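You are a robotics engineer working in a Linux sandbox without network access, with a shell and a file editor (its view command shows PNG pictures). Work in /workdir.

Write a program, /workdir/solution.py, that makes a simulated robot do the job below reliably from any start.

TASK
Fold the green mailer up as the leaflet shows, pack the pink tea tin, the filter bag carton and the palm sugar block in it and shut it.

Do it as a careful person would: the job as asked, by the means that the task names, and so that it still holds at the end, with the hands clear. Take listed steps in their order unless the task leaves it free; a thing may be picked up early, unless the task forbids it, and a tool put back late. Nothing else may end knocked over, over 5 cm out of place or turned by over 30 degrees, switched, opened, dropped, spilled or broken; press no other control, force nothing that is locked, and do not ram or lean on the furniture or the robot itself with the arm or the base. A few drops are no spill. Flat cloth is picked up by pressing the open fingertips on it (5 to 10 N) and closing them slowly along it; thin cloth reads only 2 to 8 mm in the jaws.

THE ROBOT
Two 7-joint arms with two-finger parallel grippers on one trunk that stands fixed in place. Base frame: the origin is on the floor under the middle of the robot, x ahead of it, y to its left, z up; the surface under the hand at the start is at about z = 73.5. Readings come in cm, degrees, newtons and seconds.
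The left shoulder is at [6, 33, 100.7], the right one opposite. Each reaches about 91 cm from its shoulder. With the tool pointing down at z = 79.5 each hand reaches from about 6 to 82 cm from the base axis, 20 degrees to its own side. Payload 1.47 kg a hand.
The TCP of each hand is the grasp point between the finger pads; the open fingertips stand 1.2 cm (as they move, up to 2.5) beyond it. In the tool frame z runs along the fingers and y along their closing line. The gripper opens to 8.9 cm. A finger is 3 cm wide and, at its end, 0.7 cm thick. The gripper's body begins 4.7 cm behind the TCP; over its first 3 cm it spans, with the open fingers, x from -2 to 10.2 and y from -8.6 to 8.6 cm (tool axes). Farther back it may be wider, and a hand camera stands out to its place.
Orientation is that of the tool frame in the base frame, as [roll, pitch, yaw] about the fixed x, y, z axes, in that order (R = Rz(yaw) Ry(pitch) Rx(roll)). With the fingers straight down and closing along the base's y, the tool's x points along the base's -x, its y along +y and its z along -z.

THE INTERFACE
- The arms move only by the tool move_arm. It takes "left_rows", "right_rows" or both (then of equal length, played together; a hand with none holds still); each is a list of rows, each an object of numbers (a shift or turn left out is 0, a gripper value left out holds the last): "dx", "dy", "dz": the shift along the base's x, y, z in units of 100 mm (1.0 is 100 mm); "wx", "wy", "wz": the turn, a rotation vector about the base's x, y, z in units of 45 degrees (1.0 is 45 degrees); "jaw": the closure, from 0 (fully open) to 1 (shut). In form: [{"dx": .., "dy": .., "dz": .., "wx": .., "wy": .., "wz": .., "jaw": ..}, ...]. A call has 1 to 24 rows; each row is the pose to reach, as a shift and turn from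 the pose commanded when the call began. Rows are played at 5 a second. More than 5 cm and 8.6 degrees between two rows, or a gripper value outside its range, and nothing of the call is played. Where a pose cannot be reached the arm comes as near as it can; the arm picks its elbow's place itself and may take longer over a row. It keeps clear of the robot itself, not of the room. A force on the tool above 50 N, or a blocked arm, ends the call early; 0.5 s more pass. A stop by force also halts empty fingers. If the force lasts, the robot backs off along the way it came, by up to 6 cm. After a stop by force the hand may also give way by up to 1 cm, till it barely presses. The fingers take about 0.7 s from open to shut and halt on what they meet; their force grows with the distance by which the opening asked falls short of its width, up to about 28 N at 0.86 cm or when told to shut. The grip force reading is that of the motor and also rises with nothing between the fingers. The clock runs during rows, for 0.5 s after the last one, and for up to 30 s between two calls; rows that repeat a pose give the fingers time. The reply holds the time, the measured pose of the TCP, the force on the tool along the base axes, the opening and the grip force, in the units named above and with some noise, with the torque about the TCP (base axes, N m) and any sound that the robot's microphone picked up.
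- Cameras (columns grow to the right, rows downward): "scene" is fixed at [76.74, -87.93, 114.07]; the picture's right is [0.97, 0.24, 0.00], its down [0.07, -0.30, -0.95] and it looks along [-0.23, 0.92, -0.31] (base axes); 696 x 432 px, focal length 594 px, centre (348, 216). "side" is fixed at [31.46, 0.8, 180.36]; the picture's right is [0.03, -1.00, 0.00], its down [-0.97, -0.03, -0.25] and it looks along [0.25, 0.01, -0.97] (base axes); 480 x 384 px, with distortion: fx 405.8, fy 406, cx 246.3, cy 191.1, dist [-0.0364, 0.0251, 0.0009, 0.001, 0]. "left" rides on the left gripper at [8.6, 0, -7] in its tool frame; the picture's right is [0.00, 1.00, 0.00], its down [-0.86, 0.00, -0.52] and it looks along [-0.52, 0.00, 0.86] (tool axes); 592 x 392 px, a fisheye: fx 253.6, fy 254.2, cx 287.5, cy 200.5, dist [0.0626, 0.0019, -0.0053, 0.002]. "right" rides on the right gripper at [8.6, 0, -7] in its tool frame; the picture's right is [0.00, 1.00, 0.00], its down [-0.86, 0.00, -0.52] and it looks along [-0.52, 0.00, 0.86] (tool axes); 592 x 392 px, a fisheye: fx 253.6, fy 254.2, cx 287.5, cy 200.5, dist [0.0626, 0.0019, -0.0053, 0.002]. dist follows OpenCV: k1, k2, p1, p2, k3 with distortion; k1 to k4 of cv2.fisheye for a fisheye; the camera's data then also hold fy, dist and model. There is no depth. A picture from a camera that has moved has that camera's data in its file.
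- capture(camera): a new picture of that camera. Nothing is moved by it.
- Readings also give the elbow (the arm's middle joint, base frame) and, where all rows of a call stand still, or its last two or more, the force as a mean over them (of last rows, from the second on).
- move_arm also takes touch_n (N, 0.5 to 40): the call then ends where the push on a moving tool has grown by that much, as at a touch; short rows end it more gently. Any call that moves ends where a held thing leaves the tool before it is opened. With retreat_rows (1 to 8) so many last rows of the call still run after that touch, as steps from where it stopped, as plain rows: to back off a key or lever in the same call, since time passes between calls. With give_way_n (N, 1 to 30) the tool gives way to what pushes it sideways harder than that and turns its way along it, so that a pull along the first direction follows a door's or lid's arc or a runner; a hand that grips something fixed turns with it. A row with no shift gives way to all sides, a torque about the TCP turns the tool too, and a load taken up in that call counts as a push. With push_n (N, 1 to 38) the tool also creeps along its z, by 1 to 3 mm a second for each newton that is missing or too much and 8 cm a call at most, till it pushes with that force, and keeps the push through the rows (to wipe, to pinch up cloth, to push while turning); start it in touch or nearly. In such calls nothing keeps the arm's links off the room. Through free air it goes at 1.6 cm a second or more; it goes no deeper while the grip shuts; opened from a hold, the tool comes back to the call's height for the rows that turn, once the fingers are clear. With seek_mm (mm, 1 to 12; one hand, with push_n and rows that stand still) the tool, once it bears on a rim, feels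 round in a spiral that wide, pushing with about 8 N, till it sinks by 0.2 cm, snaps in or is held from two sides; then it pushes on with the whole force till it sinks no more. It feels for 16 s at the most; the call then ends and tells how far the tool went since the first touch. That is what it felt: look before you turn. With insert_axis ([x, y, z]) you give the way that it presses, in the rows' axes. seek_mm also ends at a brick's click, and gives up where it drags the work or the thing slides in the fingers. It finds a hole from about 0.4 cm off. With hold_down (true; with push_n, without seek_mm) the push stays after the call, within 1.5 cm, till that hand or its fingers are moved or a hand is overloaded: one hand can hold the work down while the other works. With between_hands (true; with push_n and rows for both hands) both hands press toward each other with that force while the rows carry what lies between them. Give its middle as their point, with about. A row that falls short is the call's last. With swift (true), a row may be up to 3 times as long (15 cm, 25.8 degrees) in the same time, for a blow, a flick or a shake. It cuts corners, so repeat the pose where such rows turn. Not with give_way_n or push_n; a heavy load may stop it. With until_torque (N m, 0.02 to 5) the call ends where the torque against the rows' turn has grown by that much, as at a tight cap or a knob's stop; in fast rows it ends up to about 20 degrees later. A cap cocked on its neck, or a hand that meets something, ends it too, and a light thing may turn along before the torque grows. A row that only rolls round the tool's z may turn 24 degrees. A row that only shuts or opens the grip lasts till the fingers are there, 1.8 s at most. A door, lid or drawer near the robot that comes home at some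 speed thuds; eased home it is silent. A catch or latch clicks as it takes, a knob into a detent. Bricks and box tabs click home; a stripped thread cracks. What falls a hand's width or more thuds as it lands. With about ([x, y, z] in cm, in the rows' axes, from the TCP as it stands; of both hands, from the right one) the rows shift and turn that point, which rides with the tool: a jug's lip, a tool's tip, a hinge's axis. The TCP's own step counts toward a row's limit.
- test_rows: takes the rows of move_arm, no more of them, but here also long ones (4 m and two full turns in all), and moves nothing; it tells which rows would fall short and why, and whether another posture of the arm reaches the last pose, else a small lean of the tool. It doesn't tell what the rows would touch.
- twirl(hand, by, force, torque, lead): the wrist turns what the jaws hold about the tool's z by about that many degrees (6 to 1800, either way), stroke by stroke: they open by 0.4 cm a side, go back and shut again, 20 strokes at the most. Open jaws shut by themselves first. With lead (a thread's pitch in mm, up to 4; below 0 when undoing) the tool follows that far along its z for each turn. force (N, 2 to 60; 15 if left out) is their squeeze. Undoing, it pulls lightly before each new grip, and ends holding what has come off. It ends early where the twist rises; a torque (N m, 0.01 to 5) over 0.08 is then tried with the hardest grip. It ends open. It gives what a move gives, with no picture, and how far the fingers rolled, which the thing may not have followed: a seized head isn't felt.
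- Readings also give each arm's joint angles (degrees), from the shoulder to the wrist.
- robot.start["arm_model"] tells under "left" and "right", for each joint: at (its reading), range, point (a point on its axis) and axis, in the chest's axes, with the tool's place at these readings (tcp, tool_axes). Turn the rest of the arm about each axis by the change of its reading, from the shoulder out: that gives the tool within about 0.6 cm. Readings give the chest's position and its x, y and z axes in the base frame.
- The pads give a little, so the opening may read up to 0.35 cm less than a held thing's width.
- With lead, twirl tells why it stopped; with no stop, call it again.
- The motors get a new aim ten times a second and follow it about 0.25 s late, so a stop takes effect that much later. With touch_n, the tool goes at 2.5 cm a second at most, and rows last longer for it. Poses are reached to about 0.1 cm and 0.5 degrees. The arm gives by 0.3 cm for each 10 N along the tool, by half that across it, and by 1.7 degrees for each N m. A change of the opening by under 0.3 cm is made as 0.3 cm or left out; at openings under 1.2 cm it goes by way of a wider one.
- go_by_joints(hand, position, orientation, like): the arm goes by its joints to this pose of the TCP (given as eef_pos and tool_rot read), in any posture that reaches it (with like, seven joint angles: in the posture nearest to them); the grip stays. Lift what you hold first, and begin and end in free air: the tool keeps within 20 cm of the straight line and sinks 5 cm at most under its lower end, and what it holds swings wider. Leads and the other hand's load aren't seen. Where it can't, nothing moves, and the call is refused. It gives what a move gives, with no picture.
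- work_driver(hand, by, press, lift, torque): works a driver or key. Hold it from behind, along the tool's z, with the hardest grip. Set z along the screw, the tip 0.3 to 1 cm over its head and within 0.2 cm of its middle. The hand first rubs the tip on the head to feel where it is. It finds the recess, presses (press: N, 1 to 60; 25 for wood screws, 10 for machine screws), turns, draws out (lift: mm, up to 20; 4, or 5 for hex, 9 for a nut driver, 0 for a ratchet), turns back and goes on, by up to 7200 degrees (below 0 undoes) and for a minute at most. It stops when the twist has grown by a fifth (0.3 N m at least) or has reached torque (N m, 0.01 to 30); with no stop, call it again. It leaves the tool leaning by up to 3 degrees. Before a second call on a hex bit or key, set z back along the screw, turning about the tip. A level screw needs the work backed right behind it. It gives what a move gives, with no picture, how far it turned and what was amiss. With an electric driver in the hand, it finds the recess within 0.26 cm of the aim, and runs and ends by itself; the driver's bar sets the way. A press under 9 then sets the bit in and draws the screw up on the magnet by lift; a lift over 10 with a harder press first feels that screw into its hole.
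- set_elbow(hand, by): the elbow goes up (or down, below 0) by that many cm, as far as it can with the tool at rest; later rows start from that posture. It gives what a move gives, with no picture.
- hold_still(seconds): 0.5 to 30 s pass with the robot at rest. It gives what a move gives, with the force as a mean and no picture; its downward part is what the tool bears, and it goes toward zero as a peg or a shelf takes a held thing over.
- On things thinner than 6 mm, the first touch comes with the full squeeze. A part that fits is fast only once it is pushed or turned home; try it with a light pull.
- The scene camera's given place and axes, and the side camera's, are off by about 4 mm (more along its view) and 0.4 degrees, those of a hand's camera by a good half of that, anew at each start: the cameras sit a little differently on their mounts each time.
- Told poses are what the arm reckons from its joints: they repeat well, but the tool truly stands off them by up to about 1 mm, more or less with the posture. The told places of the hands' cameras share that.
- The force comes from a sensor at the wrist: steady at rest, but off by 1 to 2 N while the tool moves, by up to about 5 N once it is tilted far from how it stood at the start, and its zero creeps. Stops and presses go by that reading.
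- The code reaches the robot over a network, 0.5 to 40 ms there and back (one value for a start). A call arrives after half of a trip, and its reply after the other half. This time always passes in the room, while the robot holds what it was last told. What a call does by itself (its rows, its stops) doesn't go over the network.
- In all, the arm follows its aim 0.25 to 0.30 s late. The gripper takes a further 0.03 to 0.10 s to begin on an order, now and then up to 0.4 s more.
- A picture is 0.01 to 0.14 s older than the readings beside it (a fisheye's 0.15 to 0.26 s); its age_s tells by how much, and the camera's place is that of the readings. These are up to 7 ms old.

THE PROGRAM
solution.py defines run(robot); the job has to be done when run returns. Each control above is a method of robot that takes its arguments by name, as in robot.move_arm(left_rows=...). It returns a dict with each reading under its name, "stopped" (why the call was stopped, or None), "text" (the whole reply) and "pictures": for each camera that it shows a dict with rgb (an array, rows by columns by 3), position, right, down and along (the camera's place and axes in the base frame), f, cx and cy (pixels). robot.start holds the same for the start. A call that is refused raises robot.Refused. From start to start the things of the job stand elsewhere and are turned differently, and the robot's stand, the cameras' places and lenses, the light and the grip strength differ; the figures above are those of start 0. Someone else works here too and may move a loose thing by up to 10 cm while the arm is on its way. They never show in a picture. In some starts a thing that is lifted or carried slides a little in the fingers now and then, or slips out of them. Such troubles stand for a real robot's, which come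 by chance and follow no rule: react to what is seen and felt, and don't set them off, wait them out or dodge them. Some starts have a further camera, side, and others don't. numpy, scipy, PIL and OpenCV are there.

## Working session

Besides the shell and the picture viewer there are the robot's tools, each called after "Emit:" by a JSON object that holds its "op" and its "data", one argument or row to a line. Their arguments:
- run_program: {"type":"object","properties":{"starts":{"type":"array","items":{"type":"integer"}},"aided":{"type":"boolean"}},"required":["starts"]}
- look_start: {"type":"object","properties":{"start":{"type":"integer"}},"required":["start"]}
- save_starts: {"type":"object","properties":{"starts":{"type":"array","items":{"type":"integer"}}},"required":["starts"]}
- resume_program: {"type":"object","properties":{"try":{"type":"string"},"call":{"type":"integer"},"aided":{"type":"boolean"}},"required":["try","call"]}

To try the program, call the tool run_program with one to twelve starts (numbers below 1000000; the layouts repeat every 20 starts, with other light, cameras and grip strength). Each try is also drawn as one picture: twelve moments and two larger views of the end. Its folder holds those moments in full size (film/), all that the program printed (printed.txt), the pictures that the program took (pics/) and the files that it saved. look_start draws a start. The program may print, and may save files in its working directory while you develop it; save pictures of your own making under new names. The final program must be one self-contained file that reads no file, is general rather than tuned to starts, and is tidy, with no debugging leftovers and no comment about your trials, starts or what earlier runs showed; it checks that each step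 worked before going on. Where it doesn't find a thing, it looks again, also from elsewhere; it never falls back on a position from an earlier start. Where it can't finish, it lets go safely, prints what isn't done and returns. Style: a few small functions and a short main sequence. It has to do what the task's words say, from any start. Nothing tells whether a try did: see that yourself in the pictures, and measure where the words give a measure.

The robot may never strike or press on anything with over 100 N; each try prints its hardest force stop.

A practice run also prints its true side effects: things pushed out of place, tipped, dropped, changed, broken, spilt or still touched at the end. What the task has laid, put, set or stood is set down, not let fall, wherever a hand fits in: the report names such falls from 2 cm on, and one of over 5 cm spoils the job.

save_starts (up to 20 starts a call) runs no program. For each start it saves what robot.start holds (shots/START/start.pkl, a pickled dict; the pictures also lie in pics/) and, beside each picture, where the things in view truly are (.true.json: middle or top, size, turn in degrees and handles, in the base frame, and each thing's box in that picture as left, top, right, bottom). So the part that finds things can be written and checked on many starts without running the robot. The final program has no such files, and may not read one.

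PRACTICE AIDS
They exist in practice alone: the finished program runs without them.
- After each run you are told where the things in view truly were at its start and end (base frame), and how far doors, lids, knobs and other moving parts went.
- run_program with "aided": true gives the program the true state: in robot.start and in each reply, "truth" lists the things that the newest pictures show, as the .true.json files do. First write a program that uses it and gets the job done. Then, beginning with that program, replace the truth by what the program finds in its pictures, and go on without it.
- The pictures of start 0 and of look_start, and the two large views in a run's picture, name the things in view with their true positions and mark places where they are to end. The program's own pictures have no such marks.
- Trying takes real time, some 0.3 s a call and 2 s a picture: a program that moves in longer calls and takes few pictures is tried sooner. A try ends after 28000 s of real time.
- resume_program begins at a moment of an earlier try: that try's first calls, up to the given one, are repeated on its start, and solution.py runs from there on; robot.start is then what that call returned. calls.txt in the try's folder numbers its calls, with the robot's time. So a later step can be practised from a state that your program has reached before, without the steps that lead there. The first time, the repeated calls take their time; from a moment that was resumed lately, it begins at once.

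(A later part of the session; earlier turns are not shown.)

View /tmp/m_side0.png

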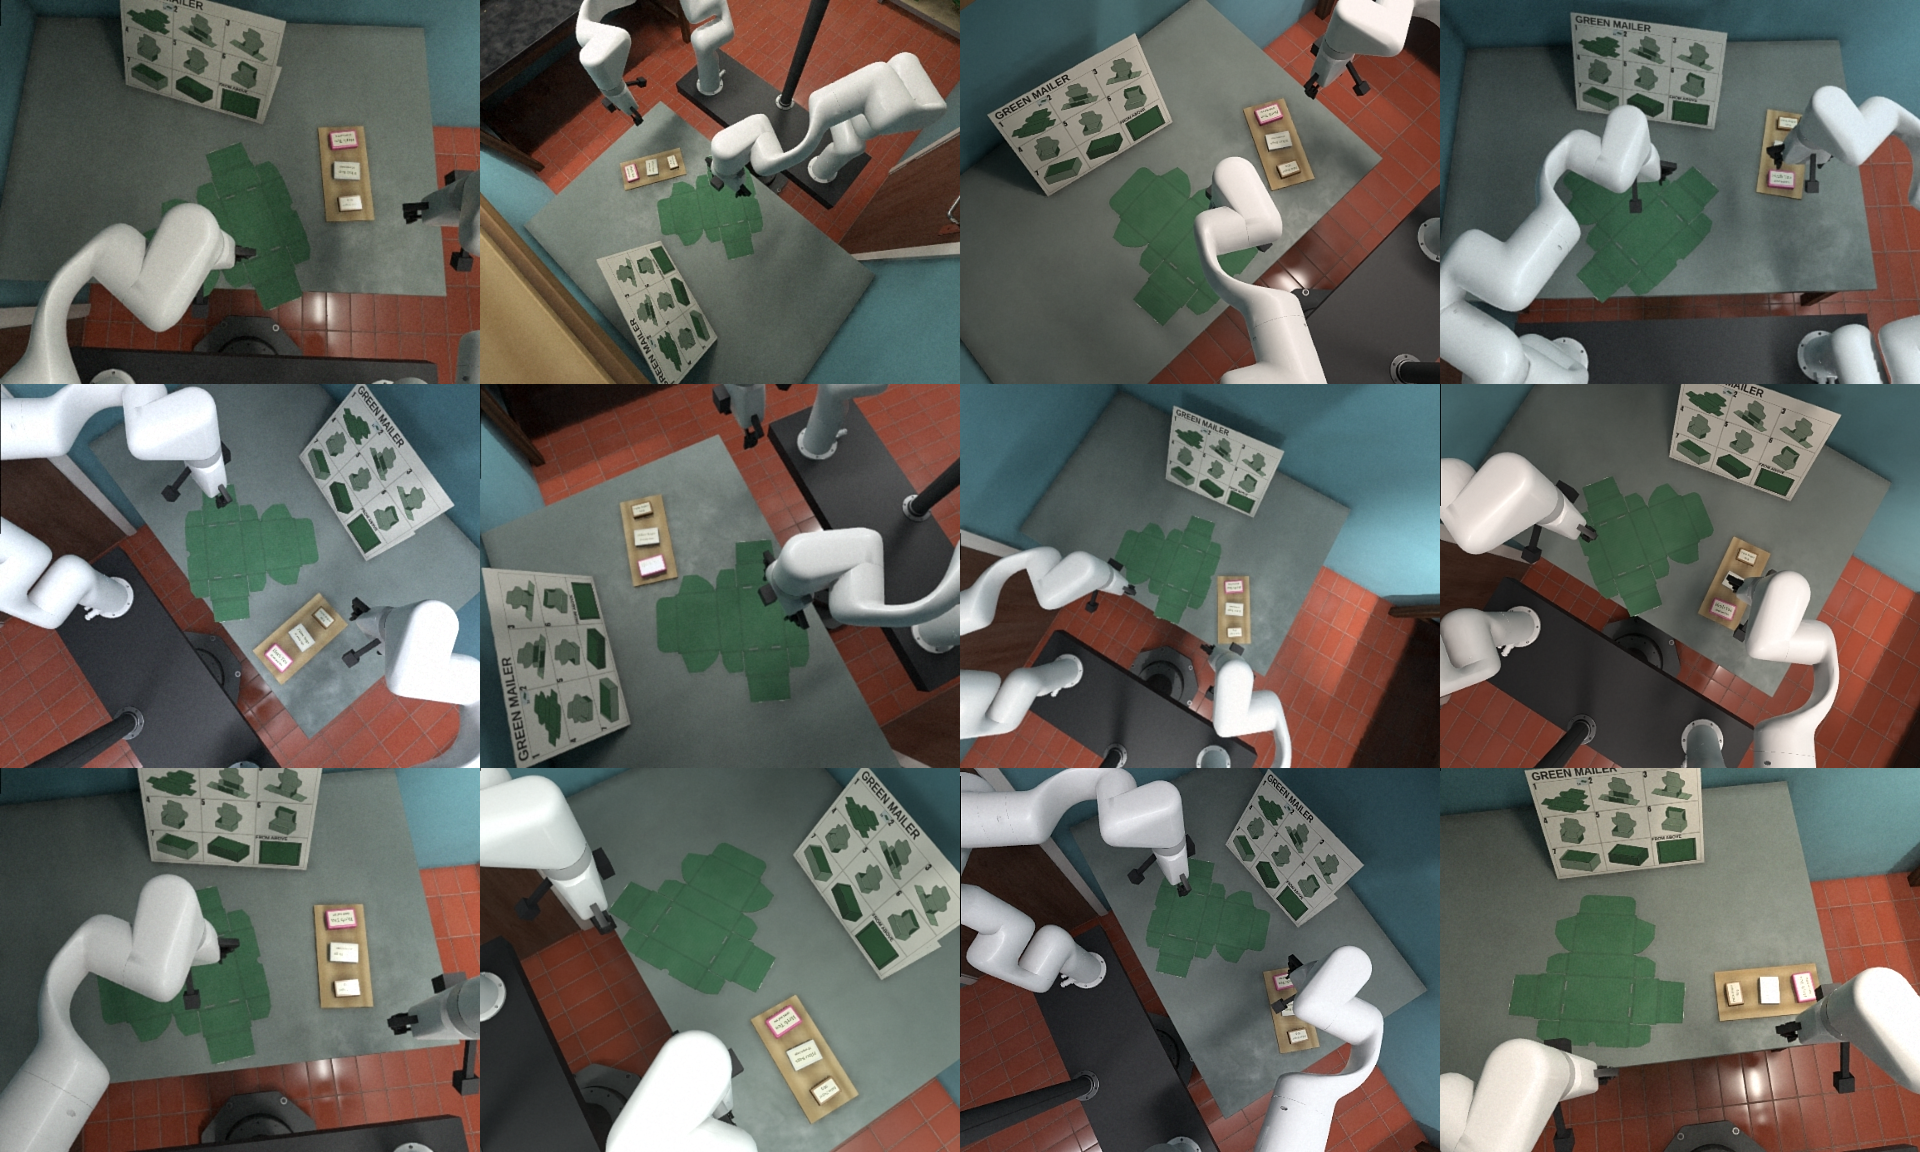

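View /tmp/m_side1.png

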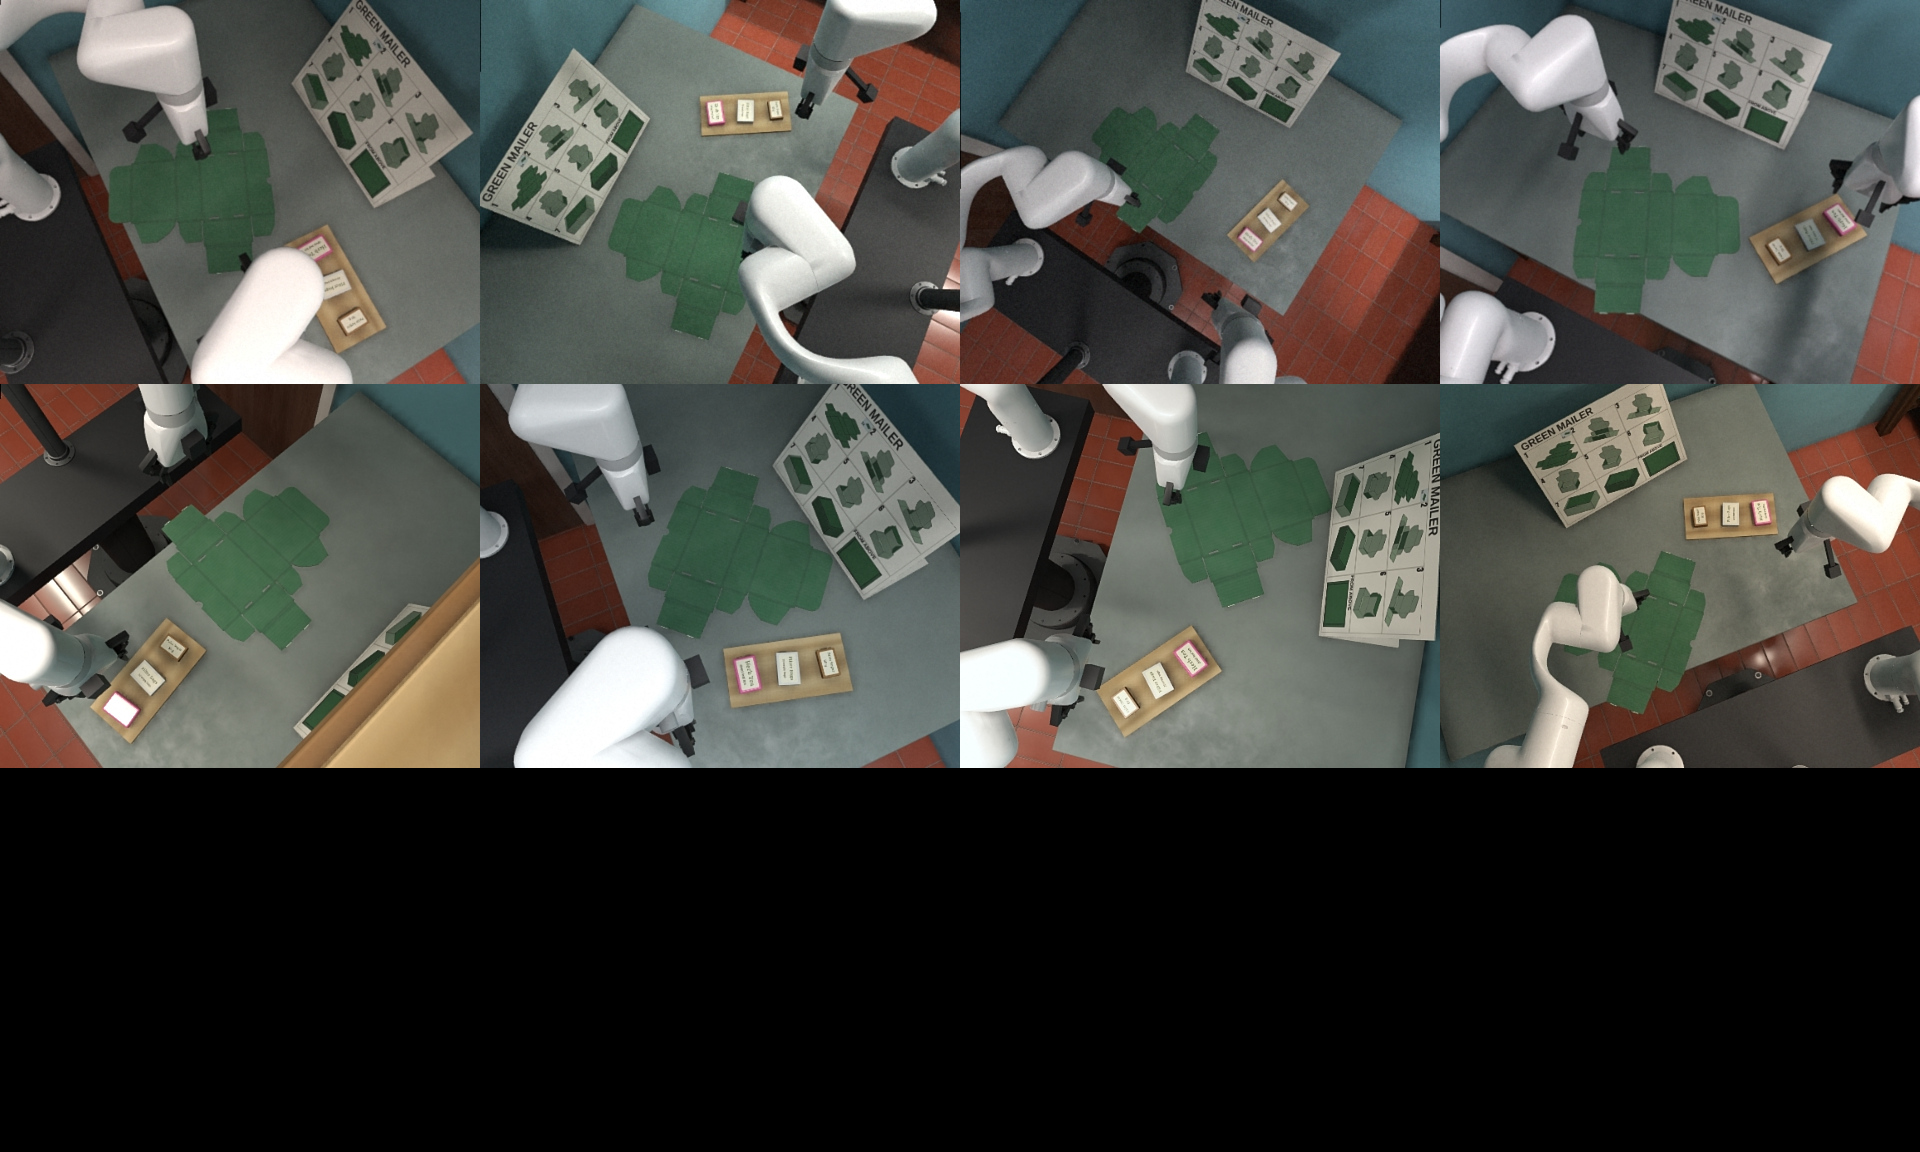

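```bash
cd /workdir; cat > parts.py <<'E'
import json,glob,pickle,numpy as np
from collections import defaultdict
acc=defaultdict(lambda: defaultdict(list))
for s in range(20):
    T={}
    for f in glob.glob(f'shots/{s}/pics/*.true.json'):
        for t in json.load(open(f))['things']: T[t['name']]=t
    m=T['green mailer']; c=np.array(m['centre']); a=np.radians(m['yaw'])
    R=np.array([[np.cos(a),-np.sin(a),0],[np.sin(a),np.cos(a),0],[0,0,1]])
    for n,t in T.items():
        if n.startswith('green mailer '):
            for k in ('centre','top','pivot'):
                if k in t: acc[n][k].append(R.T@(np.array(t[k])-c))
            if 'handles' in t:
                for i,h in enumerate(t['handles']): acc[n]['h%d'%i].append(R.T@(np.array(h)-c))
            if 'axis' in t: acc[n]['axis'].append(R.T@np.array(t['axis']))
            if 'shut_open' in t: acc[n]['so'].append(t['shut_open']+[t['now']])
for n in sorted(acc):
    print(n[13:],len(acc[n].get('centre',[])),{k:np.round(np.mean(v,0),2).tolist() for k,v in acc[n].items()})
E
python3 parts.py
```

```text
back wall 20 {'centre': [0.02, 9.07, 0.0], 'pivot': [0.01, 5.91, 0.0], 'axis': [1.0, -0.0, 0.0], 'so': [90.0, 0.0, 0.0]}
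front wall 18 {'centre': [-0.01, -9.02, 0.0], 'pivot': [-0.0, -5.9, 0.0], 'axis': [-1.0, 0.0, 0.0], 'so': [90.0, 0.0, 0.0]}
inside 0 {'top': [0.01, 0.4, 0.2]}
left back ear 15 {'centre': [-11.6, 8.94, 0.0], 'pivot': [-8.96, 9.11, 0.0], 'h0': [-13.68, 8.53, 0.0], 'axis': [0.0, 1.0, 0.0], 'so': [90.0, 0.0, 0.0]}
left front ear 17 {'centre': [-11.63, -8.9, 0.0], 'pivot': [-8.99, -9.11, 0.0], 'h0': [-13.7, -8.5, 0.0], 'axis': [0.0, 1.0, 0.0], 'so': [90.0, 0.0, 0.0]}
left inner wall 9 {'centre': [-19.4, 0.03, 0.0], 'pivot': [-16.29, 0.01, 0.0], 'h0': [-21.72, 0.03, 0.0], 'axis': [-0.0, 1.0, 0.0], 'so': [90.0, 0.0, 0.0]}
left lid wing 9 {'centre': [-10.48, 18.05, 0.0], 'pivot': [-8.16, 17.81, 0.0], 'h0': [-12.76, 19.26, 0.0], 'axis': [0.0, 1.0, 0.0], 'so': [90.0, 0.0, 0.0]}
left outer wall 20 {'centre': [-12.5, 0.02, 0.0], 'pivot': [-9.33, 0.01, 0.0], 'axis': [0.0, 1.0, 0.0], 'so': [90.0, 0.0, 0.0]}
left wall top 18 {'centre': [-15.96, 0.02, 0.0], 'pivot': [-15.62, 0.03, 0.0], 'axis': [0.0, 1.0, 0.0], 'so': [90.0, 0.0, 0.0]}
lid 8 {'centre': [0.02, 17.96, 0.0], 'pivot': [0.04, 12.21, 0.0], 'axis': [1.0, 0.0, 0.0], 'so': [90.0, 0.0, 0.0]}
right back ear 15 {'centre': [11.64, 8.9, 0.0], 'pivot': [9.03, 9.11, 0.0], 'h0': [13.71, 8.49, 0.0], 'axis': [-0.0, -1.0, 0.0], 'so': [90.0, 0.0, 0.0]}
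right front ear 12 {'centre': [11.61, -8.93, 0.0], 'pivot': [8.99, -9.14, 0.0], 'h0': [13.68, -8.52, 0.0], 'axis': [-0.0, -1.0, 0.0], 'so': [90.0, 0.0, 0.0]}
right inner wall 6 {'centre': [19.4, -0.03, 0.0], 'pivot': [16.31, -0.03, 0.0], 'h0': [21.73, -0.05, 0.0], 'axis': [-0.0, -1.0, 0.0], 'so': [90.0, 0.0, 0.0]}
right lid wing 8 {'centre': [10.53, 18.01, 0.0], 'pivot': [8.22, 17.79, 0.0], 'h0': [12.79, 19.22, 0.0], 'axis': [-0.0, -1.0, 0.0], 'so': [90.0, 0.0, 0.0]}
right outer wall 17 {'centre': [12.51, -0.02, 0.0], 'pivot': [9.32, -0.02, 0.0], 'axis': [-0.0, -1.0, 0.0], 'so': [90.0, 0.0, 0.0]}
right wall top 12 {'centre': [15.99, -0.0, 0.0], 'pivot': [15.64, -0.02, 0.0], 'axis': [-0.0, -1.0, 0.0], 'so': [90.0, 0.0, 0.0]}
tuck flap 3 {'centre': [0.03, 26.51, 0.0], 'pivot': [0.02, 23.67, 0.0], 'h0': [0.06, 28.53, 0.0], 'axis': [1.0, 0.0, 0.0], 'so': [90.0, 0.0, 0.0]}
```

```bash
mkdir -p /workdir/dev; cd /workdir; cat > dev/base.py <<'E'
import numpy as np, cv2
from scipy.spatial.transform import Rotation as Rot, Slerp

def unit(v):
    v = np.asarray(v, float)
    return v / np.linalg.norm(v)

def frame(z, x):
    z = unit(z); x = np.asarray(x, float); x = unit(x - z * (x @ z))
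    return Rot.from_matrix(np.column_stack([x, np.cross(z, x), z]))

class Bot:
    def __init__(s, robot):
        s.r = robot
        s.last = robot.start
        s.cmd = {h: s.pose(h) for h in ('left', 'right')}
    def pose(s, h):
        return np.array(s.last[h + '_eef_pos'], float), Rot.from_euler('xyz', s.last[h + '_tool_rot'], degrees=True)
    def go(s, h, p, R, jaw=None, step=4.0, **kw):
        p0, R0 = s.cmd[h]
        p = np.array(p, float)
        rv = (R * R0.inv()).as_rotvec()
        n = int(max(1, np.ceil(np.linalg.norm(p - p0) / step), np.ceil(np.degrees(np.linalg.norm(rv)) / 8)))
        pts = [(p0 + (p - p0) * k / n, Rot.from_rotvec(rv * k / n) * R0) for k in range(1, n + 1)]
        for i in range(0, n, 20):
            pa, Ra = s.cmd[h]
            rows = []
            for q, Q in pts[i:i + 20]:
                d = (q - pa) / 10; w = np.degrees((Q * Ra.inv()).as_rotvec()) / 45
                row = dict(dx=d[0], dy=d[1], dz=d[2], wx=w[0], wy=w[1], wz=w[2])
                if jaw is not None: row['jaw'] = jaw
                rows.append({k: float(v) for k, v in row.items()})
            s.last = s.r.move_arm(**{h + '_rows': rows}, **kw)
            s.cmd[h] = (q, Q)
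            if s.last['stopped']:
                print('stopped', s.last['stopped']); s.cmd[h] = s.pose(h); return False
        return True
E
cat dev/base.py > solution.py; cat >> solution.py <<'E'

def run(robot):
    b = Bot(robot)
    print([k for k in robot.start])
    import json
    print(json.dumps(robot.start.get('truth'))[:3000])
    D = frame([0,0,-1],[-1,0,0])
    b.go('left', [60,26,100], D)
    print(b.last['text']); print(list(b.last), list(b.last['pictures']))
    r = robot.capture(camera='left'); print(r['text'])
    # camera straight down
    def cam_to(pos, along, down):
        a=unit(along); d=np.array(down,float); d=unit(d-a*(d@a)); r=np.cross(d,a)
        Ct=np.array([[0,1,0],[-0.8557,0,-0.5175],[-0.5175,0,0.8557]]).T
        R=Rot.from_matrix(np.column_stack([r,d,a])@np.linalg.inv(Ct))
        return np.array(pos)-R.apply([8.6,0,-7]),R
    for pos,al in [([62,26,105],[0,0,-1]),([60,26,92],[0,0,-1]),([72,25,92],[0,0,-1]),([60,40,92],[0,0,-1])]:
        p,R=cam_to(pos,al,[1,0,0]); b.go('left',p,R); robot.hold_still(seconds=0.5); robot.capture(camera='left'); print(b.last['text'])
    b.go('left',[60,26,100],D)
    for pos,al in [([76,16,103],[1,-0.1,-0.55]),([82,22,104],[1,-0.1,-0.55]),([80,8,104],[1,-0.1,-0.55]),([78,22,95],[1,-0.1,-0.55]),([76,8,95],[1,-0.1,-0.55])]:
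        p,R=cam_to(pos,al,[0,0,-1]); 
        # the fingers are at the picture's lower edge when the tool's x points up
        p,R=cam_to(np.array(pos)-[8,0,0],al,[0,0,1])
        print(p,R.as_euler('xyz',degrees=True))
        b.go('left',p,R); robot.hold_still(seconds=0.5); robot.capture(camera='left'); print(b.last['text'])
        break
E
```

```text
(no output)
```

Emit:
{"op": "run_program", "data": {
  "starts": [11],
  "aided": true
}}

```text
start 11: the program ran to its end; ended at 18 s after 18 calls; force stops 0; side effects: none; picture: runs/002_start11/film.png
truly, at the start (base frame, cm): green mailer middle [60.5, 26.4, 73.6], turned -99.0 degrees; pink tea tin middle [56.9, -26.9, 75.4], turned 3.0 degrees; green mailer inside top [60.9, 26.3, 73.8], turned -99.0 degrees; filter bag carton middle [57.1, -17.9, 75.3], turned -6.0 degrees; palm sugar block middle [57.3, -8.9, 75.3], turned 2.0 degrees; green mailer front wall middle [51.6, 27.8, 73.6], turned to 0.0 degrees (shut 90.0, open 0.0); green mailer right front ear middle [49.8, 16.4, 73.6], turned to -0.0 degrees (shut 90.0, open 0.0); order board middle [57.1, -17.9, 73.9], turned -1.0 degrees; green mailer left front ear middle [53.6, 39.3, 73.6], turned to -0.0 degrees (shut 90.0, open 0.0); green mailer right outer wall middle [58.5, 14.0, 73.6], turned to -0.0 degrees (shut 90.0, open 0.0); green mailer right wall top middle [57.9, 10.6, 73.6], turned to 0.0 degrees (shut 90.0, open 0.0); green mailer right inner wall middle [57.3, 7.2, 73.6], turned to 0.0 degrees (shut 90.0, open 0.0); green mailer left outer wall middle [62.6, 38.7, 73.6], turned to -0.0 degrees (shut 90.0, open 0.0); green mailer left wall top middle [63.1, 42.1, 73.6], turned to 0.0 degrees (shut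 90.0, open 0.0); green mailer back wall middle [69.5, 24.9, 73.6], turned to -0.0 degrees (shut 90.0, open 0.0); green mailer right back ear middle [67.4, 13.4, 73.6], turned to 0.0 degrees (shut 90.0, open 0.0)
truly, at the end (base frame, cm): green mailer middle [60.5, 26.4, 73.6], turned -99.0 degrees; pink tea tin middle [56.9, -26.9, 75.4], turned 3.0 degrees; green mailer inside top [60.9, 26.3, 73.8], turned -99.0 degrees; filter bag carton middle [57.1, -17.9, 75.3], turned -6.0 degrees; palm sugar block middle [57.3, -8.9, 75.3], turned 2.0 degrees; green mailer right back ear middle [67.4, 13.4, 73.6], turned to 0.0 degrees (shut 90.0, open 0.0); green mailer right lid wing middle [76.6, 13.0, 73.6], turned to 0.0 degrees (shut 90.0, open 0.0); green mailer back wall middle [69.5, 24.9, 73.6], turned to -0.0 degrees (shut 90.0, open 0.0); green mailer lid middle [78.2, 23.4, 73.6], turned to -0.0 degrees (shut 90.0, open 0.0); green mailer right outer wall middle [58.5, 14.0, 73.6], turned to -0.0 degrees (shut 90.0, open 0.0); green mailer right wall top middle [57.9, 10.6, 73.6], turned to 0.0 degrees (shut 90.0, open 0.0); green mailer right inner wall middle [57.3, 7.2, 73.6], turned to 0.0 degrees (shut 90.0, open 0.0); green mailer tuck flap middle [86.6, 22.0, 73.6], turned to -0.0 degrees (shut 90.0, open 0.0); order board middle [57.1, -17.9, 73.9], turned -1.0 degrees; green mailer left lid wing middle [80.0, 33.8, 73.6], turned to 0.0 degrees (shut 90.0, open 0.0); green mailer right front ear middle [49.8, 16.4, 73.6], turned to -0.0 degrees (shut 90.0, open 0.0)
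truly, parts that move: green mailer front wall turns from 90 (shut) to 0 (open) degrees: 0 at the start, 0 to 0 on the way, 0 at the end; green mailer right front ear turns from 90 (shut) to 0 (open) degrees: -0 at the start, -0 to -0 on the way, -0 at the end; green mailer left front ear turns from 90 (shut) to 0 (open) degrees: -0 at the start, -0 to -0 on the way, -0 at the end; green mailer right outer wall turns from 90 (shut) to 0 (open) degrees: -0 at the start, -0 to -0 on the way, -0 at the end; green mailer right wall top turns from 90 (shut) to 0 (open) degrees: 0 at the start, 0 to 0 on the way, 0 at the end; green mailer right inner wall turns from 90 (shut) to 0 (open) degrees: 0 at the start, 0 to 0 on the way, 0 at the end; green mailer left outer wall turns from 90 (shut) to 0 (open) degrees: -0 at the start, -0 to -0 on the way, -0 at the end; green mailer left wall top turns from 90 (shut) to 0 (open) degrees: 0 at the start, 0 to 0 on the way, 0 at the end
 0.0001], [0.0, 1.0, 0.0], [-0.0001, 0.0, 1.0]]
time: 8.4
left_eef_pos: [67.29, 25.6, 82.91]
left_tool_rot: [-180.0, -23.2, 179.8]
left_force: [-0.5, 0.3, -0.7]
left_moment: [-0.06, -0.02, 0.01]
left_opening: 8.89
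left_grip_force: 0.1
left_joint angles: [5.9, 73.0, -0.1, 22.8, 2.4, 107.4, -174.1]
left_elbow: [35.39, 29.99, 104.3]
left hand out of reach, approached as far as the arm can: row 2 (row 2: joint 7 at its end (1 is at the shoulder); short by 1.0 cm and 0.0 degrees)
right_eef_pos: [42.61, -18.11, 106.11]
right_tool_rot: [180.0, 0.1, 179.9]
right_force: [-0.1, 0.2, 0.1]
right_moment: [-0.01, 0.0, 0.0]
right_opening: 8.89
right_grip_force: 0.2
right_joint angles: [83.0, -27.5, -48.5, 117.4, -20.5, 82.1, -139.1]
right_elbow: [8.61, -43.91, 128.3]
left joints allow a turn about the tool's z of: [0.0, -350.0]
chest position: [0.02, -0.0, 100.71]
chest axes: [[1.0, 0.0, 0.0], [0.0, 1.0, 0.0], [0.0, 0.0, 1.0]]
time: 11.5
left_eef_pos: [55.27, 40.64, 82.88]
left_tool_rot: [-180.0, -23.1, 179.8]
left_force: [-0.5, 0.3, -0.5]
left_moment: [-0.03, -0.04, 0.04]
left_opening: 8.89
left_grip_force: 0.1
left_joint angles: [-31.1, 36.4, 29.8, 93.0, -18.7, 79.2, -175.4]
left_elbow: [25.39, 41.7, 121.6]
right_eef_pos: [42.61, -18.08, 106.11]
right_tool_rot: [180.0, 0.0, 179.9]
right_force: [-0.1, 0.4, 0.0]
right_moment: [-0.05, -0.01, 0.01]
right_opening: 8.89
right_grip_force: 0.0
right_joint angles: [83.0, -27.5, -48.5, 117.4, -20.5, 82.1, -139.1]
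right_elbow: [8.62, -43.79, 128.3]
left joints allow a turn about the tool's z of: [0.0, -360.0]
chest position: [0.02, 0.01, 100.71]
chest axes: [[1.0, 0.0002, 0.0], [-0.0002, 1.0, -0.0001], [0.0, 0.0001, 1.0]]
[ 78.89789535  14.91021046 101.26557338] [180.          30.14520741 174.28940686]
time: 17.0
left_eef_pos: [70.53, 15.53, 102.57]
left_tool_rot: [179.8, 37.7, 174.2]
left_force: [-0.9, 0.4, -0.4]
left_moment: [-0.04, -0.15, -0.04]
left_opening: 8.89
left_grip_force: 0.1
left_joint angles: [-126.1, -18.4, 138.9, 105.2, 10.3, 23.8, -175.4]
left_elbow: [16.5, 24.5, 127.19]
right_eef_pos: [42.61, -18.1, 106.11]
right_tool_rot: [180.0, 0.1, 179.9]
right_force: [-0.1, -0.1, -0.1]
right_moment: [0.01, -0.02, 0.0]
right_opening: 8.89
right_grip_force: 0.0
right_joint angles: [82.9, -27.5, -48.5, 117.5, -20.5, 82.0, -139.1]
right_elbow: [8.61, -43.91, 128.31]
left joints allow a turn about the tool's z of: [10.0, -360.0]
chest position: [0.03, -0.0, 100.71]
chest axes: [[1.0, 0.0, 0.0], [0.0, 1.0, 0.0], [0.0, 0.0, 1.0]]
```

```bash
cd /workdir; ls runs/002_start11 runs/002_start11/*/; cat runs/002_start11/calls.txt; head -c 6000 runs/002_start11/printed.txt
```

```text
runs/002_start11:
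calls.txt
film
film.png
pics
printed.txt
solution.py

runs/002_start11/film/:
00_0s.png
01_0s.png
02_6s.png
03_6s.png
04_6s.png
05_11s.png
06_11s.png
07_17s.png
08_17s.png
09_17s.png
10_18s.png
11_18s.png

runs/002_start11/pics/:
000_left.json
000_left.png
000_right.json
000_right.png
000_scene.json
000_scene.png
000_side.json
000_side.png
002_left.json
002_left.png
005_left.json
005_left.png
009_left.json
009_left.png
012_left.json
012_left.png
016_left.json
016_left.png
021_left.json
021_left.png
1 2.1 s move_arm
2 2.1 s capture
3 3.6 s move_arm
4 4.6 s hold_still
5 4.7 s capture
6 6.1 s move_arm
7 7.1 s hold_still
8 7.1 s capture
9 8.4 s move_arm
10 9.5 s hold_still
11 9.5 s capture
12 11.5 s move_arm
13 12.5 s hold_still
14 12.5 s capture
15 15.2 s move_arm
16 17.0 s move_arm
17 18.0 s hold_still
18 18.0 s capture
['stopped', 'text', 'time', 'left_eef_pos', 'left_tool_rot', 'left_force', 'left_moment', 'left_opening', 'left_grip_force', 'left_joint angles', 'left_elbow', 'right_eef_pos', 'right_tool_rot', 'right_force', 'right_moment', 'right_opening', 'right_grip_force', 'right_joint angles', 'right_elbow', 'chest position', 'chest axes', 'truth', 'pictures', 'arm_model']
[{"name": "green mailer", "centre": [60.5, 26.4, 73.6], "size": [18.6, 11.8, 0.3], "yaw": -99.0, "tilt": 0, "foot_top_z": [73.5, 73.8]}, {"name": "pink tea tin", "centre": [56.9, -26.9, 75.4], "size": [7.5, 5.0, 2.0], "yaw": 3.0, "tilt": 0, "foot_top_z": [74.4, 76.4]}, {"name": "green mailer inside", "top": [60.9, 26.3, 73.8], "size": [14.2, 9.1], "yaw": -99.0}, {"name": "filter bag carton", "centre": [57.1, -17.9, 75.3], "size": [7.0, 4.8, 1.8], "yaw": -6.0, "tilt": 0, "foot_top_z": [74.4, 76.2]}, {"name": "palm sugar block", "centre": [57.3, -8.9, 75.3], "size": [6.0, 4.0, 1.8], "yaw": 2.0, "tilt":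 0, "foot_top_z": [74.4, 76.2]}, {"name": "green mailer front wall", "centre": [51.6, 27.8, 73.6], "moves": "turns", "axis": [0.16, 0.99, 0.0], "pivot": [54.7, 27.3, 73.6], "now": 0.0, "shut_open": [90.0, 0.0]}, {"name": "green mailer right front ear", "centre": [49.8, 16.4, 73.6], "handles": [[49.9, 14.3, 73.6]], "moves": "turns", "axis": [-0.99, 0.16, 0.0], "pivot": [50.0, 19.0, 73.6], "now": -0.0, "shut_open": [90.0, 0.0]}, {"name": "order board", "centre": [57.1, -17.9, 73.9], "size": [13.0, 27.0, 0.9], "yaw": -1.0, "tilt": 0, "foot_top_z": [73.5, 74.4]}, {"name": "green mailer left front ear", "centre": [53.6, 39.3, 73.6], "handles": [[54.4, 41.3, 73.6]], "moves": "turns", "axis": [0.99, -0.16, 0.0], "pivot": [53.0, 36.7, 73.6], "now": -0.0, "shut_open": [90.0, 0.0]}, {"name": "green mailer right outer wall", "centre": [58.5, 14.0, 73.6], "moves": "turns", "axis": [-0.99, 0.16, 0.0], "pivot": [59.0, 17.2, 73.6], "now": -0.0, "shut_open": [90.0, 0.0]}, {"name": "green mailer right wall top", "centre": [57.9, 10.6, 73.6], "moves": "turns", "axis": [-0.99, 0.16, 0.0], "pivot": [58.0, 10.9, 73.6], "now": 0.0, "shut_open": [90.0, 0.0]}, {"name": "green mailer right inner wall", "centre": [57.3, 7.2, 73.6], "handles": [[56.9, 4.9, 73.6]], "moves": "turns", "axis": [-0.99, 0.16, 0.0], "pivot": [57.8, 10.3, 73.6], "now": 0.0, "shut_open": [90.0, 0.0]}, {"name": "green mailer left outer wall", "centre": [62.6, 38.7, 73.6], "moves": "turns", "axis": [0.99, -0.16, 0.0], "pivot": [62.1, 35.6, 73.6], "now": -0.0, "shut_open": [90.0, 0.0]}, {"name": "green mailer left wall top", "centre": [63.1, 42.1, 73.6], "moves": "turns", "axis": [0.99, -0.16, 0.0], "pivot": [63.1, 41.8, 73.6], "now": 0.0, "shut_open": [90.0, 0.0]}, {"name": "green mailer back wall", "centre": [69.5, 24.9, 73.6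], "moves": "turns", "axis": [-0.16, -0.99, 0.0], "pivot": [66.3, 25.4, 73.6], "now": -0.0, "shut_open": [90.0, 0.0]}, {"name": "green mailer right back ear", "centre": [67.4, 13.4, 73.6], "handles": [[66.7, 11.5, 73.6]], "moves": "turns", "axis": [-0.99, 0.16, 0.0], "pivot": [68.0, 16.0, 73.6], "now": 0.0, "shut_open": [90.0, 0.0]}]
time: 2.1
left_eef_pos: [60.04, 26.0, 100.04]
left_tool_rot: [179.9, -0.1, 179.9]
left_force: [-0.6, 0.1, -0.5]
left_moment: [-0.01, -0.09, 0.01]
left_opening: 8.89
left_grip_force: 0.0
left_joint angles: [20.9, 14.0, -15.4, 94.5, 3.8, 72.2, -175.3]
left_elbow: [17.7, 30.02, 127.91]
right_eef_pos: [42.61, -18.08, 106.12]
right_tool_rot: [180.0, 0.1, 179.9]
right_force: [-0.2, -0.2, -0.1]
right_moment: [0.02, -0.03, 0.01]
right_opening: 8.89
right_grip_force: 0.2
right_joint angles: [83.0, -27.5, -48.5, 117.5, -20.5, 82.0, -139.0]
right_elbow: [8.61, -43.91, 128.3]
left joints allow a turn about the tool's z of: [0.0, -360.0]
chest position: [0.02, -0.0, 100.71]
chest axes: [[1.0, 0.0, 0.0], [0.0, 1.0, 0.0], [0.0, 0.0, 1.0]]
['stopped', 'text', 'time', 'left_eef_pos', 'left_tool_rot', 'left_force', 'left_moment', 'left_opening', 'left_grip_force', 'left_joint angles', 'left_elbow', 'right_eef_pos', 'right_tool_rot', 'right_force', 'right_moment', 'right_opening', 'right_grip_force', 'right_joint angles', 'right_elbow', "left joints allow a turn about the tool's z of", 'chest position', 'chest axes', 'truth', 'pictures'] []
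taken
time: 3.6
left_eef_pos: [64.24, 26.03, 95.88]
left_tool_rot: [180.0, -23.0, 179.8]
left_force: [-0.2, 0.4, -0.2]
left_moment: [-0.05, 0.0, 0.02]
left_opening: 8.89
left_grip_force: 0.1
left_joint angles: [7.0, 56.4, -4.1, 31.5, 5.4, 115.1, -174.9]
left_elbow: [33.2, 30.02, 112.5]
left hand out of reach, approached as far as the arm can: row 4 (row 4: joint 7 at its end (1 is at the shoulder); short by 2.0 cm and 8.0 degrees)
right_eef_pos: [42.61, -18.11, 106.12]
right_tool_rot: [180.0, 0.1, 179.9]
right_force: [0.0, 0.1, 0.0]
right_moment: [0.0, 0.01, 0.0]
right_opening: 8.89
right_grip_force: 0.0
right_joint angles: [83.0, -27.5, -48.5, 117.4, -20.5, 82.1, -139.1]
right_elbow: [8.61, -43.91, 128.3]
left joints allow a turn about the tool's z of: [0.0, -360.0]
chest position: [0.02, -0.0, 100.71]
chest axes: [[1.0, 0.0, 0.0001], [0.0, 1.0, 0.0], [-0.0001, 0.0, 1.0]]
time: 6.1
left_eef_pos: [62.26, 26.0, 83.0]
left_tool_rot: [-180.0, -23.2, 179.8]
left_force: [-0.3, 0.6, 0.4]
left_moment: [-0.07, -0.06, 0.05]
left_opening: 8.89
left_grip_force: 0.0
left_joint angles: [8.1, 47.6, -3.1, 68.2, 4.4, 87.4, -175.8]
left_elbow: [31.01, 29.8, 116.6]
right_eef_pos: [42.6, -18.11, 106.11]
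right_tool_rot: [180.0, 0.1, 179.9]
right_force: [0.0, 0.1, -0.1]
right_moment: [0.0, 0.01, 0.01]
right_opening: 8.89
right_grip_force: 0.1
right_joint angles: [83.0, -27.5, -48.5, 117.4, -20.5, 82.1, -139.1]
right_elbow: [8.61, -43.91, 128.3]
left joints allow a turn about the tool's z of: [0.0, -360.0]
chest position: [0.01, -0.0, 100.71]
chest axes: [[1.0, 0.0, 0.0001], [0.0, 1.0, 0.0], [-0.0001, 0.0, 1.0]]
time: 8.4
left_eef_pos: [67.29, 25.6, 82.91]
left_tool_rot: [-180.0, -23.2, 179.8]
left_force: [-0.5, 0.3, -0.7]
left_moment: [-0.
```

View /workdir/runs/002_start11/film.png

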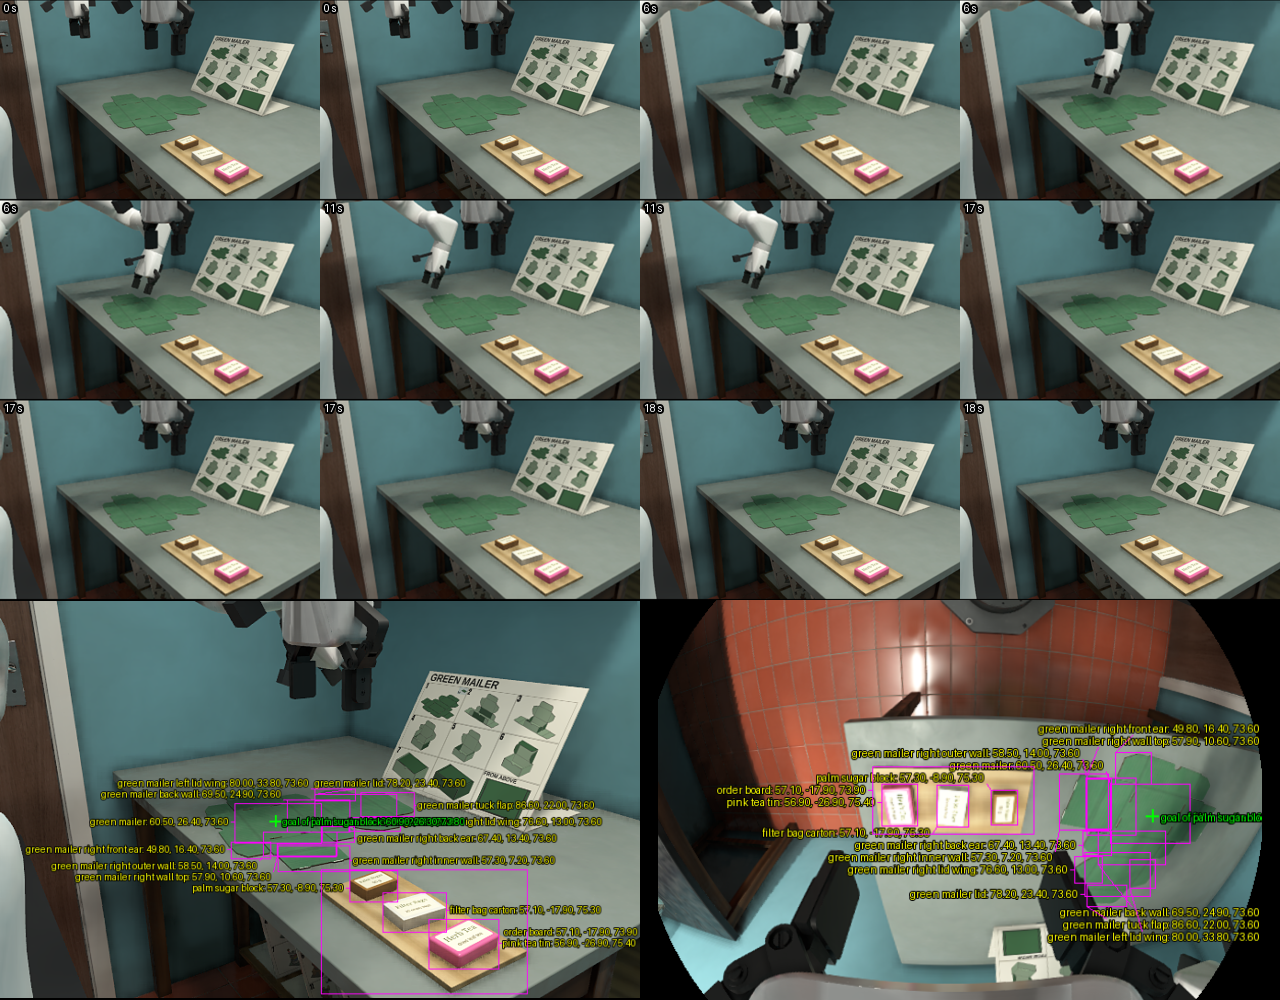

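```bash
cd /workdir; cat > dev/mont.py <<'E'
import sys
from PIL import Image, ImageDraw
def mont(files,out,cols=2,scale=1.0):
    ims=[Image.open(f).convert('RGB') for f in files]
    w=int(max(i.size[0] for i in ims)*scale);h=int(max(i.size[1] for i in ims)*scale)
    rows=(len(ims)+cols-1)//cols
    M=Image.new('RGB',(w*cols,h*rows))
    for i,im in enumerate(ims):
        im=im.resize((int(im.size[0]*scale),int(im.size[1]*scale)),Image.LANCZOS)
        ImageDraw.Draw(im).text((3,3),files[i].split('/')[-1],fill=(255,255,0))
        M.paste(im,((i%cols)*w,(i//cols)*h))
    M.save(out)
if __name__=='__main__':
    mont(sys.argv[4:],sys.argv[1],int(sys.argv[2]),float(sys.argv[3]))
E
python3 dev/mont.py /tmp/a.png 2 1.5 runs/002_start11/pics/{005,009,016,021}_left.png
```

```text
(no output)
```

View /tmp/a.png

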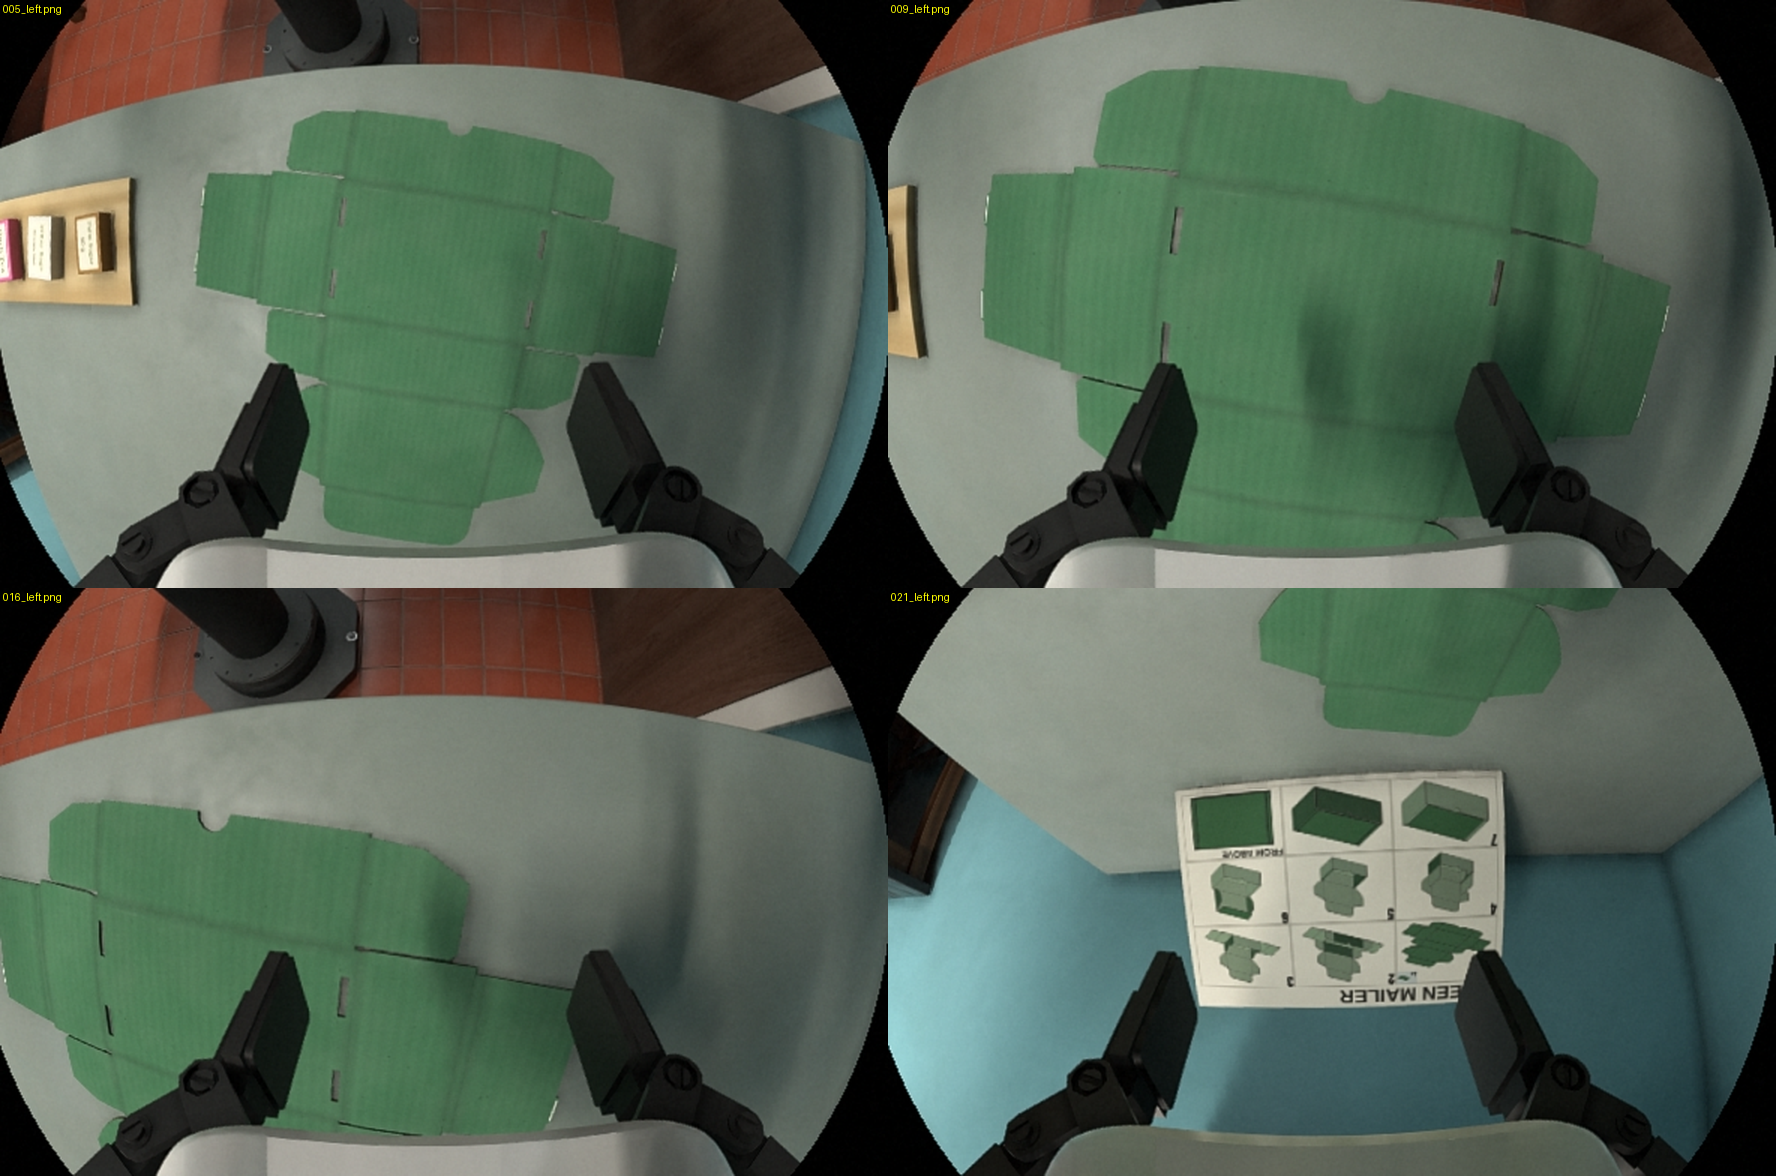

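```bash
cd /workdir; cat > dev/cam.py <<'E'
import numpy as np, cv2
def project(c, P):
    P = np.atleast_2d(np.asarray(P, float))
    M = np.array([c['right'], c['down'], c['along']], float)
    q = (P - np.asarray(c['position'])) @ M.T
    z = q[:, 2]
    if c.get('model') == 'fisheye':
        r = np.hypot(q[:, 0], q[:, 1]); t = np.arctan2(r, z); k = c['dist']
        s = t * (1 + k[0] * t**2 + k[1] * t**4 + k[2] * t**6 + k[3] * t**8) / np.maximum(r, 1e-9)
        x, y = q[:, 0] * s, q[:, 1] * s
    else:
        x, y = q[:, 0] / z, q[:, 1] / z
        if 'dist' in c:
            k1, k2, p1, p2, k3 = c['dist']; r2 = x * x + y * y; g = 1 + k1 * r2 + k2 * r2**2 + k3 * r2**3
            x, y = x * g + 2 * p1 * x * y + p2 * (r2 + 2 * x * x), y * g + p1 * (r2 + 2 * y * y) + 2 * p2 * x * y
    return np.column_stack([c['cx'] + c['f'] * x, c['cy'] + c.get('fy', c['f']) * y])
def rays(c, uv):
    uv = np.atleast_2d(np.asarray(uv, float))
    x = (uv[:, 0] - c['cx']) / c['f']; y = (uv[:, 1] - c['cy']) / c.get('fy', c['f'])
    if c.get('model') == 'fisheye':
        d = np.hypot(x, y); t = d.copy(); k = c['dist']
        for _ in range(12): t = d / (1 + k[0] * t**2 + k[1] * t**4 + k[2] * t**6 + k[3] * t**8)
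        s = np.sin(t) / np.maximum(d, 1e-9); q = np.column_stack([x * s, y * s, np.cos(t)])
    else:
        if 'dist' in c:
            u = cv2.undistortPoints(np.column_stack([x, y])[:, None], np.eye(3), np.array(c['dist'], float))[:, 0]; x, y = u.T
        q = np.column_stack([x, y, np.ones_like(x)])
    return q @ np.array([c['right'], c['down'], c['along']], float)
def on_plane(c, uv, z):
    r = rays(c, uv); p = np.asarray(c['position'], float)
    return p + r * ((z - p[2]) / r[:, 2])[:, None]
E
python3 -c "
import sys,json; sys.path.insert(0,'dev')
from cam import *
c=json.load(open('shots/0/pics/000_side.json'))
print(on_plane(c,[[127,89],[264,123],[0,283],[445,295],[425,28]],73.5))
c=json.load(open('shots/0/pics/000_scene.json'))
print(on_plane(c,[[499,297],[636,328]],73.5))
"
cat dev/base.py > solution.py; cat >> solution.py <<'E'

def run(robot):
    b = Bot(robot)
    def cam_to(pos, along, down):
        a=unit(along); d=np.array(down,float); d=unit(d-a*(d@a)); r=np.cross(d,a)
        Ct=np.array([[0,1,0],[-0.8557,0,-0.5175],[-0.5175,0,0.8557]]).T
        R=Rot.from_matrix(np.column_stack([r,d,a])@np.linalg.inv(Ct))
        return np.array(pos)-R.apply([8.6,0,-7]),R
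    n=unit([0.98,-0.17,0]); t=np.array([0.17,0.98,0]); o=np.array([84.5,17,73.5])
    for u,back,z in [(0,14,103),(10,8,104),(0,8,104),(-10,8,104),(-10,13,96),(0,13,96),(10,13,96)]:
        p,R=cam_to(o+t*u-n*back+[0,0,z-73.5],n+[0,0,-0.6],[0,0,1])
        b.go('left',p,R); robot.hold_still(seconds=0.5); robot.capture(camera='left'); print(p,b.pose('left')[0])
E
```

```text
[[ 88.32329947  37.51331572  73.5       ]
 [ 78.7816319   -2.71706257  73.5       ]
 [ 32.04353318  64.9009377   73.5       ]
 [ 32.80236722 -50.19555953  73.5       ]
 [111.9068095  -51.30311503  73.5       ]]
[[ 7.92894386e+01  6.33384077e-02  7.35000000e+01]
 [ 9.80751658e+01 -5.59390473e+00  7.35000000e+01]]
```

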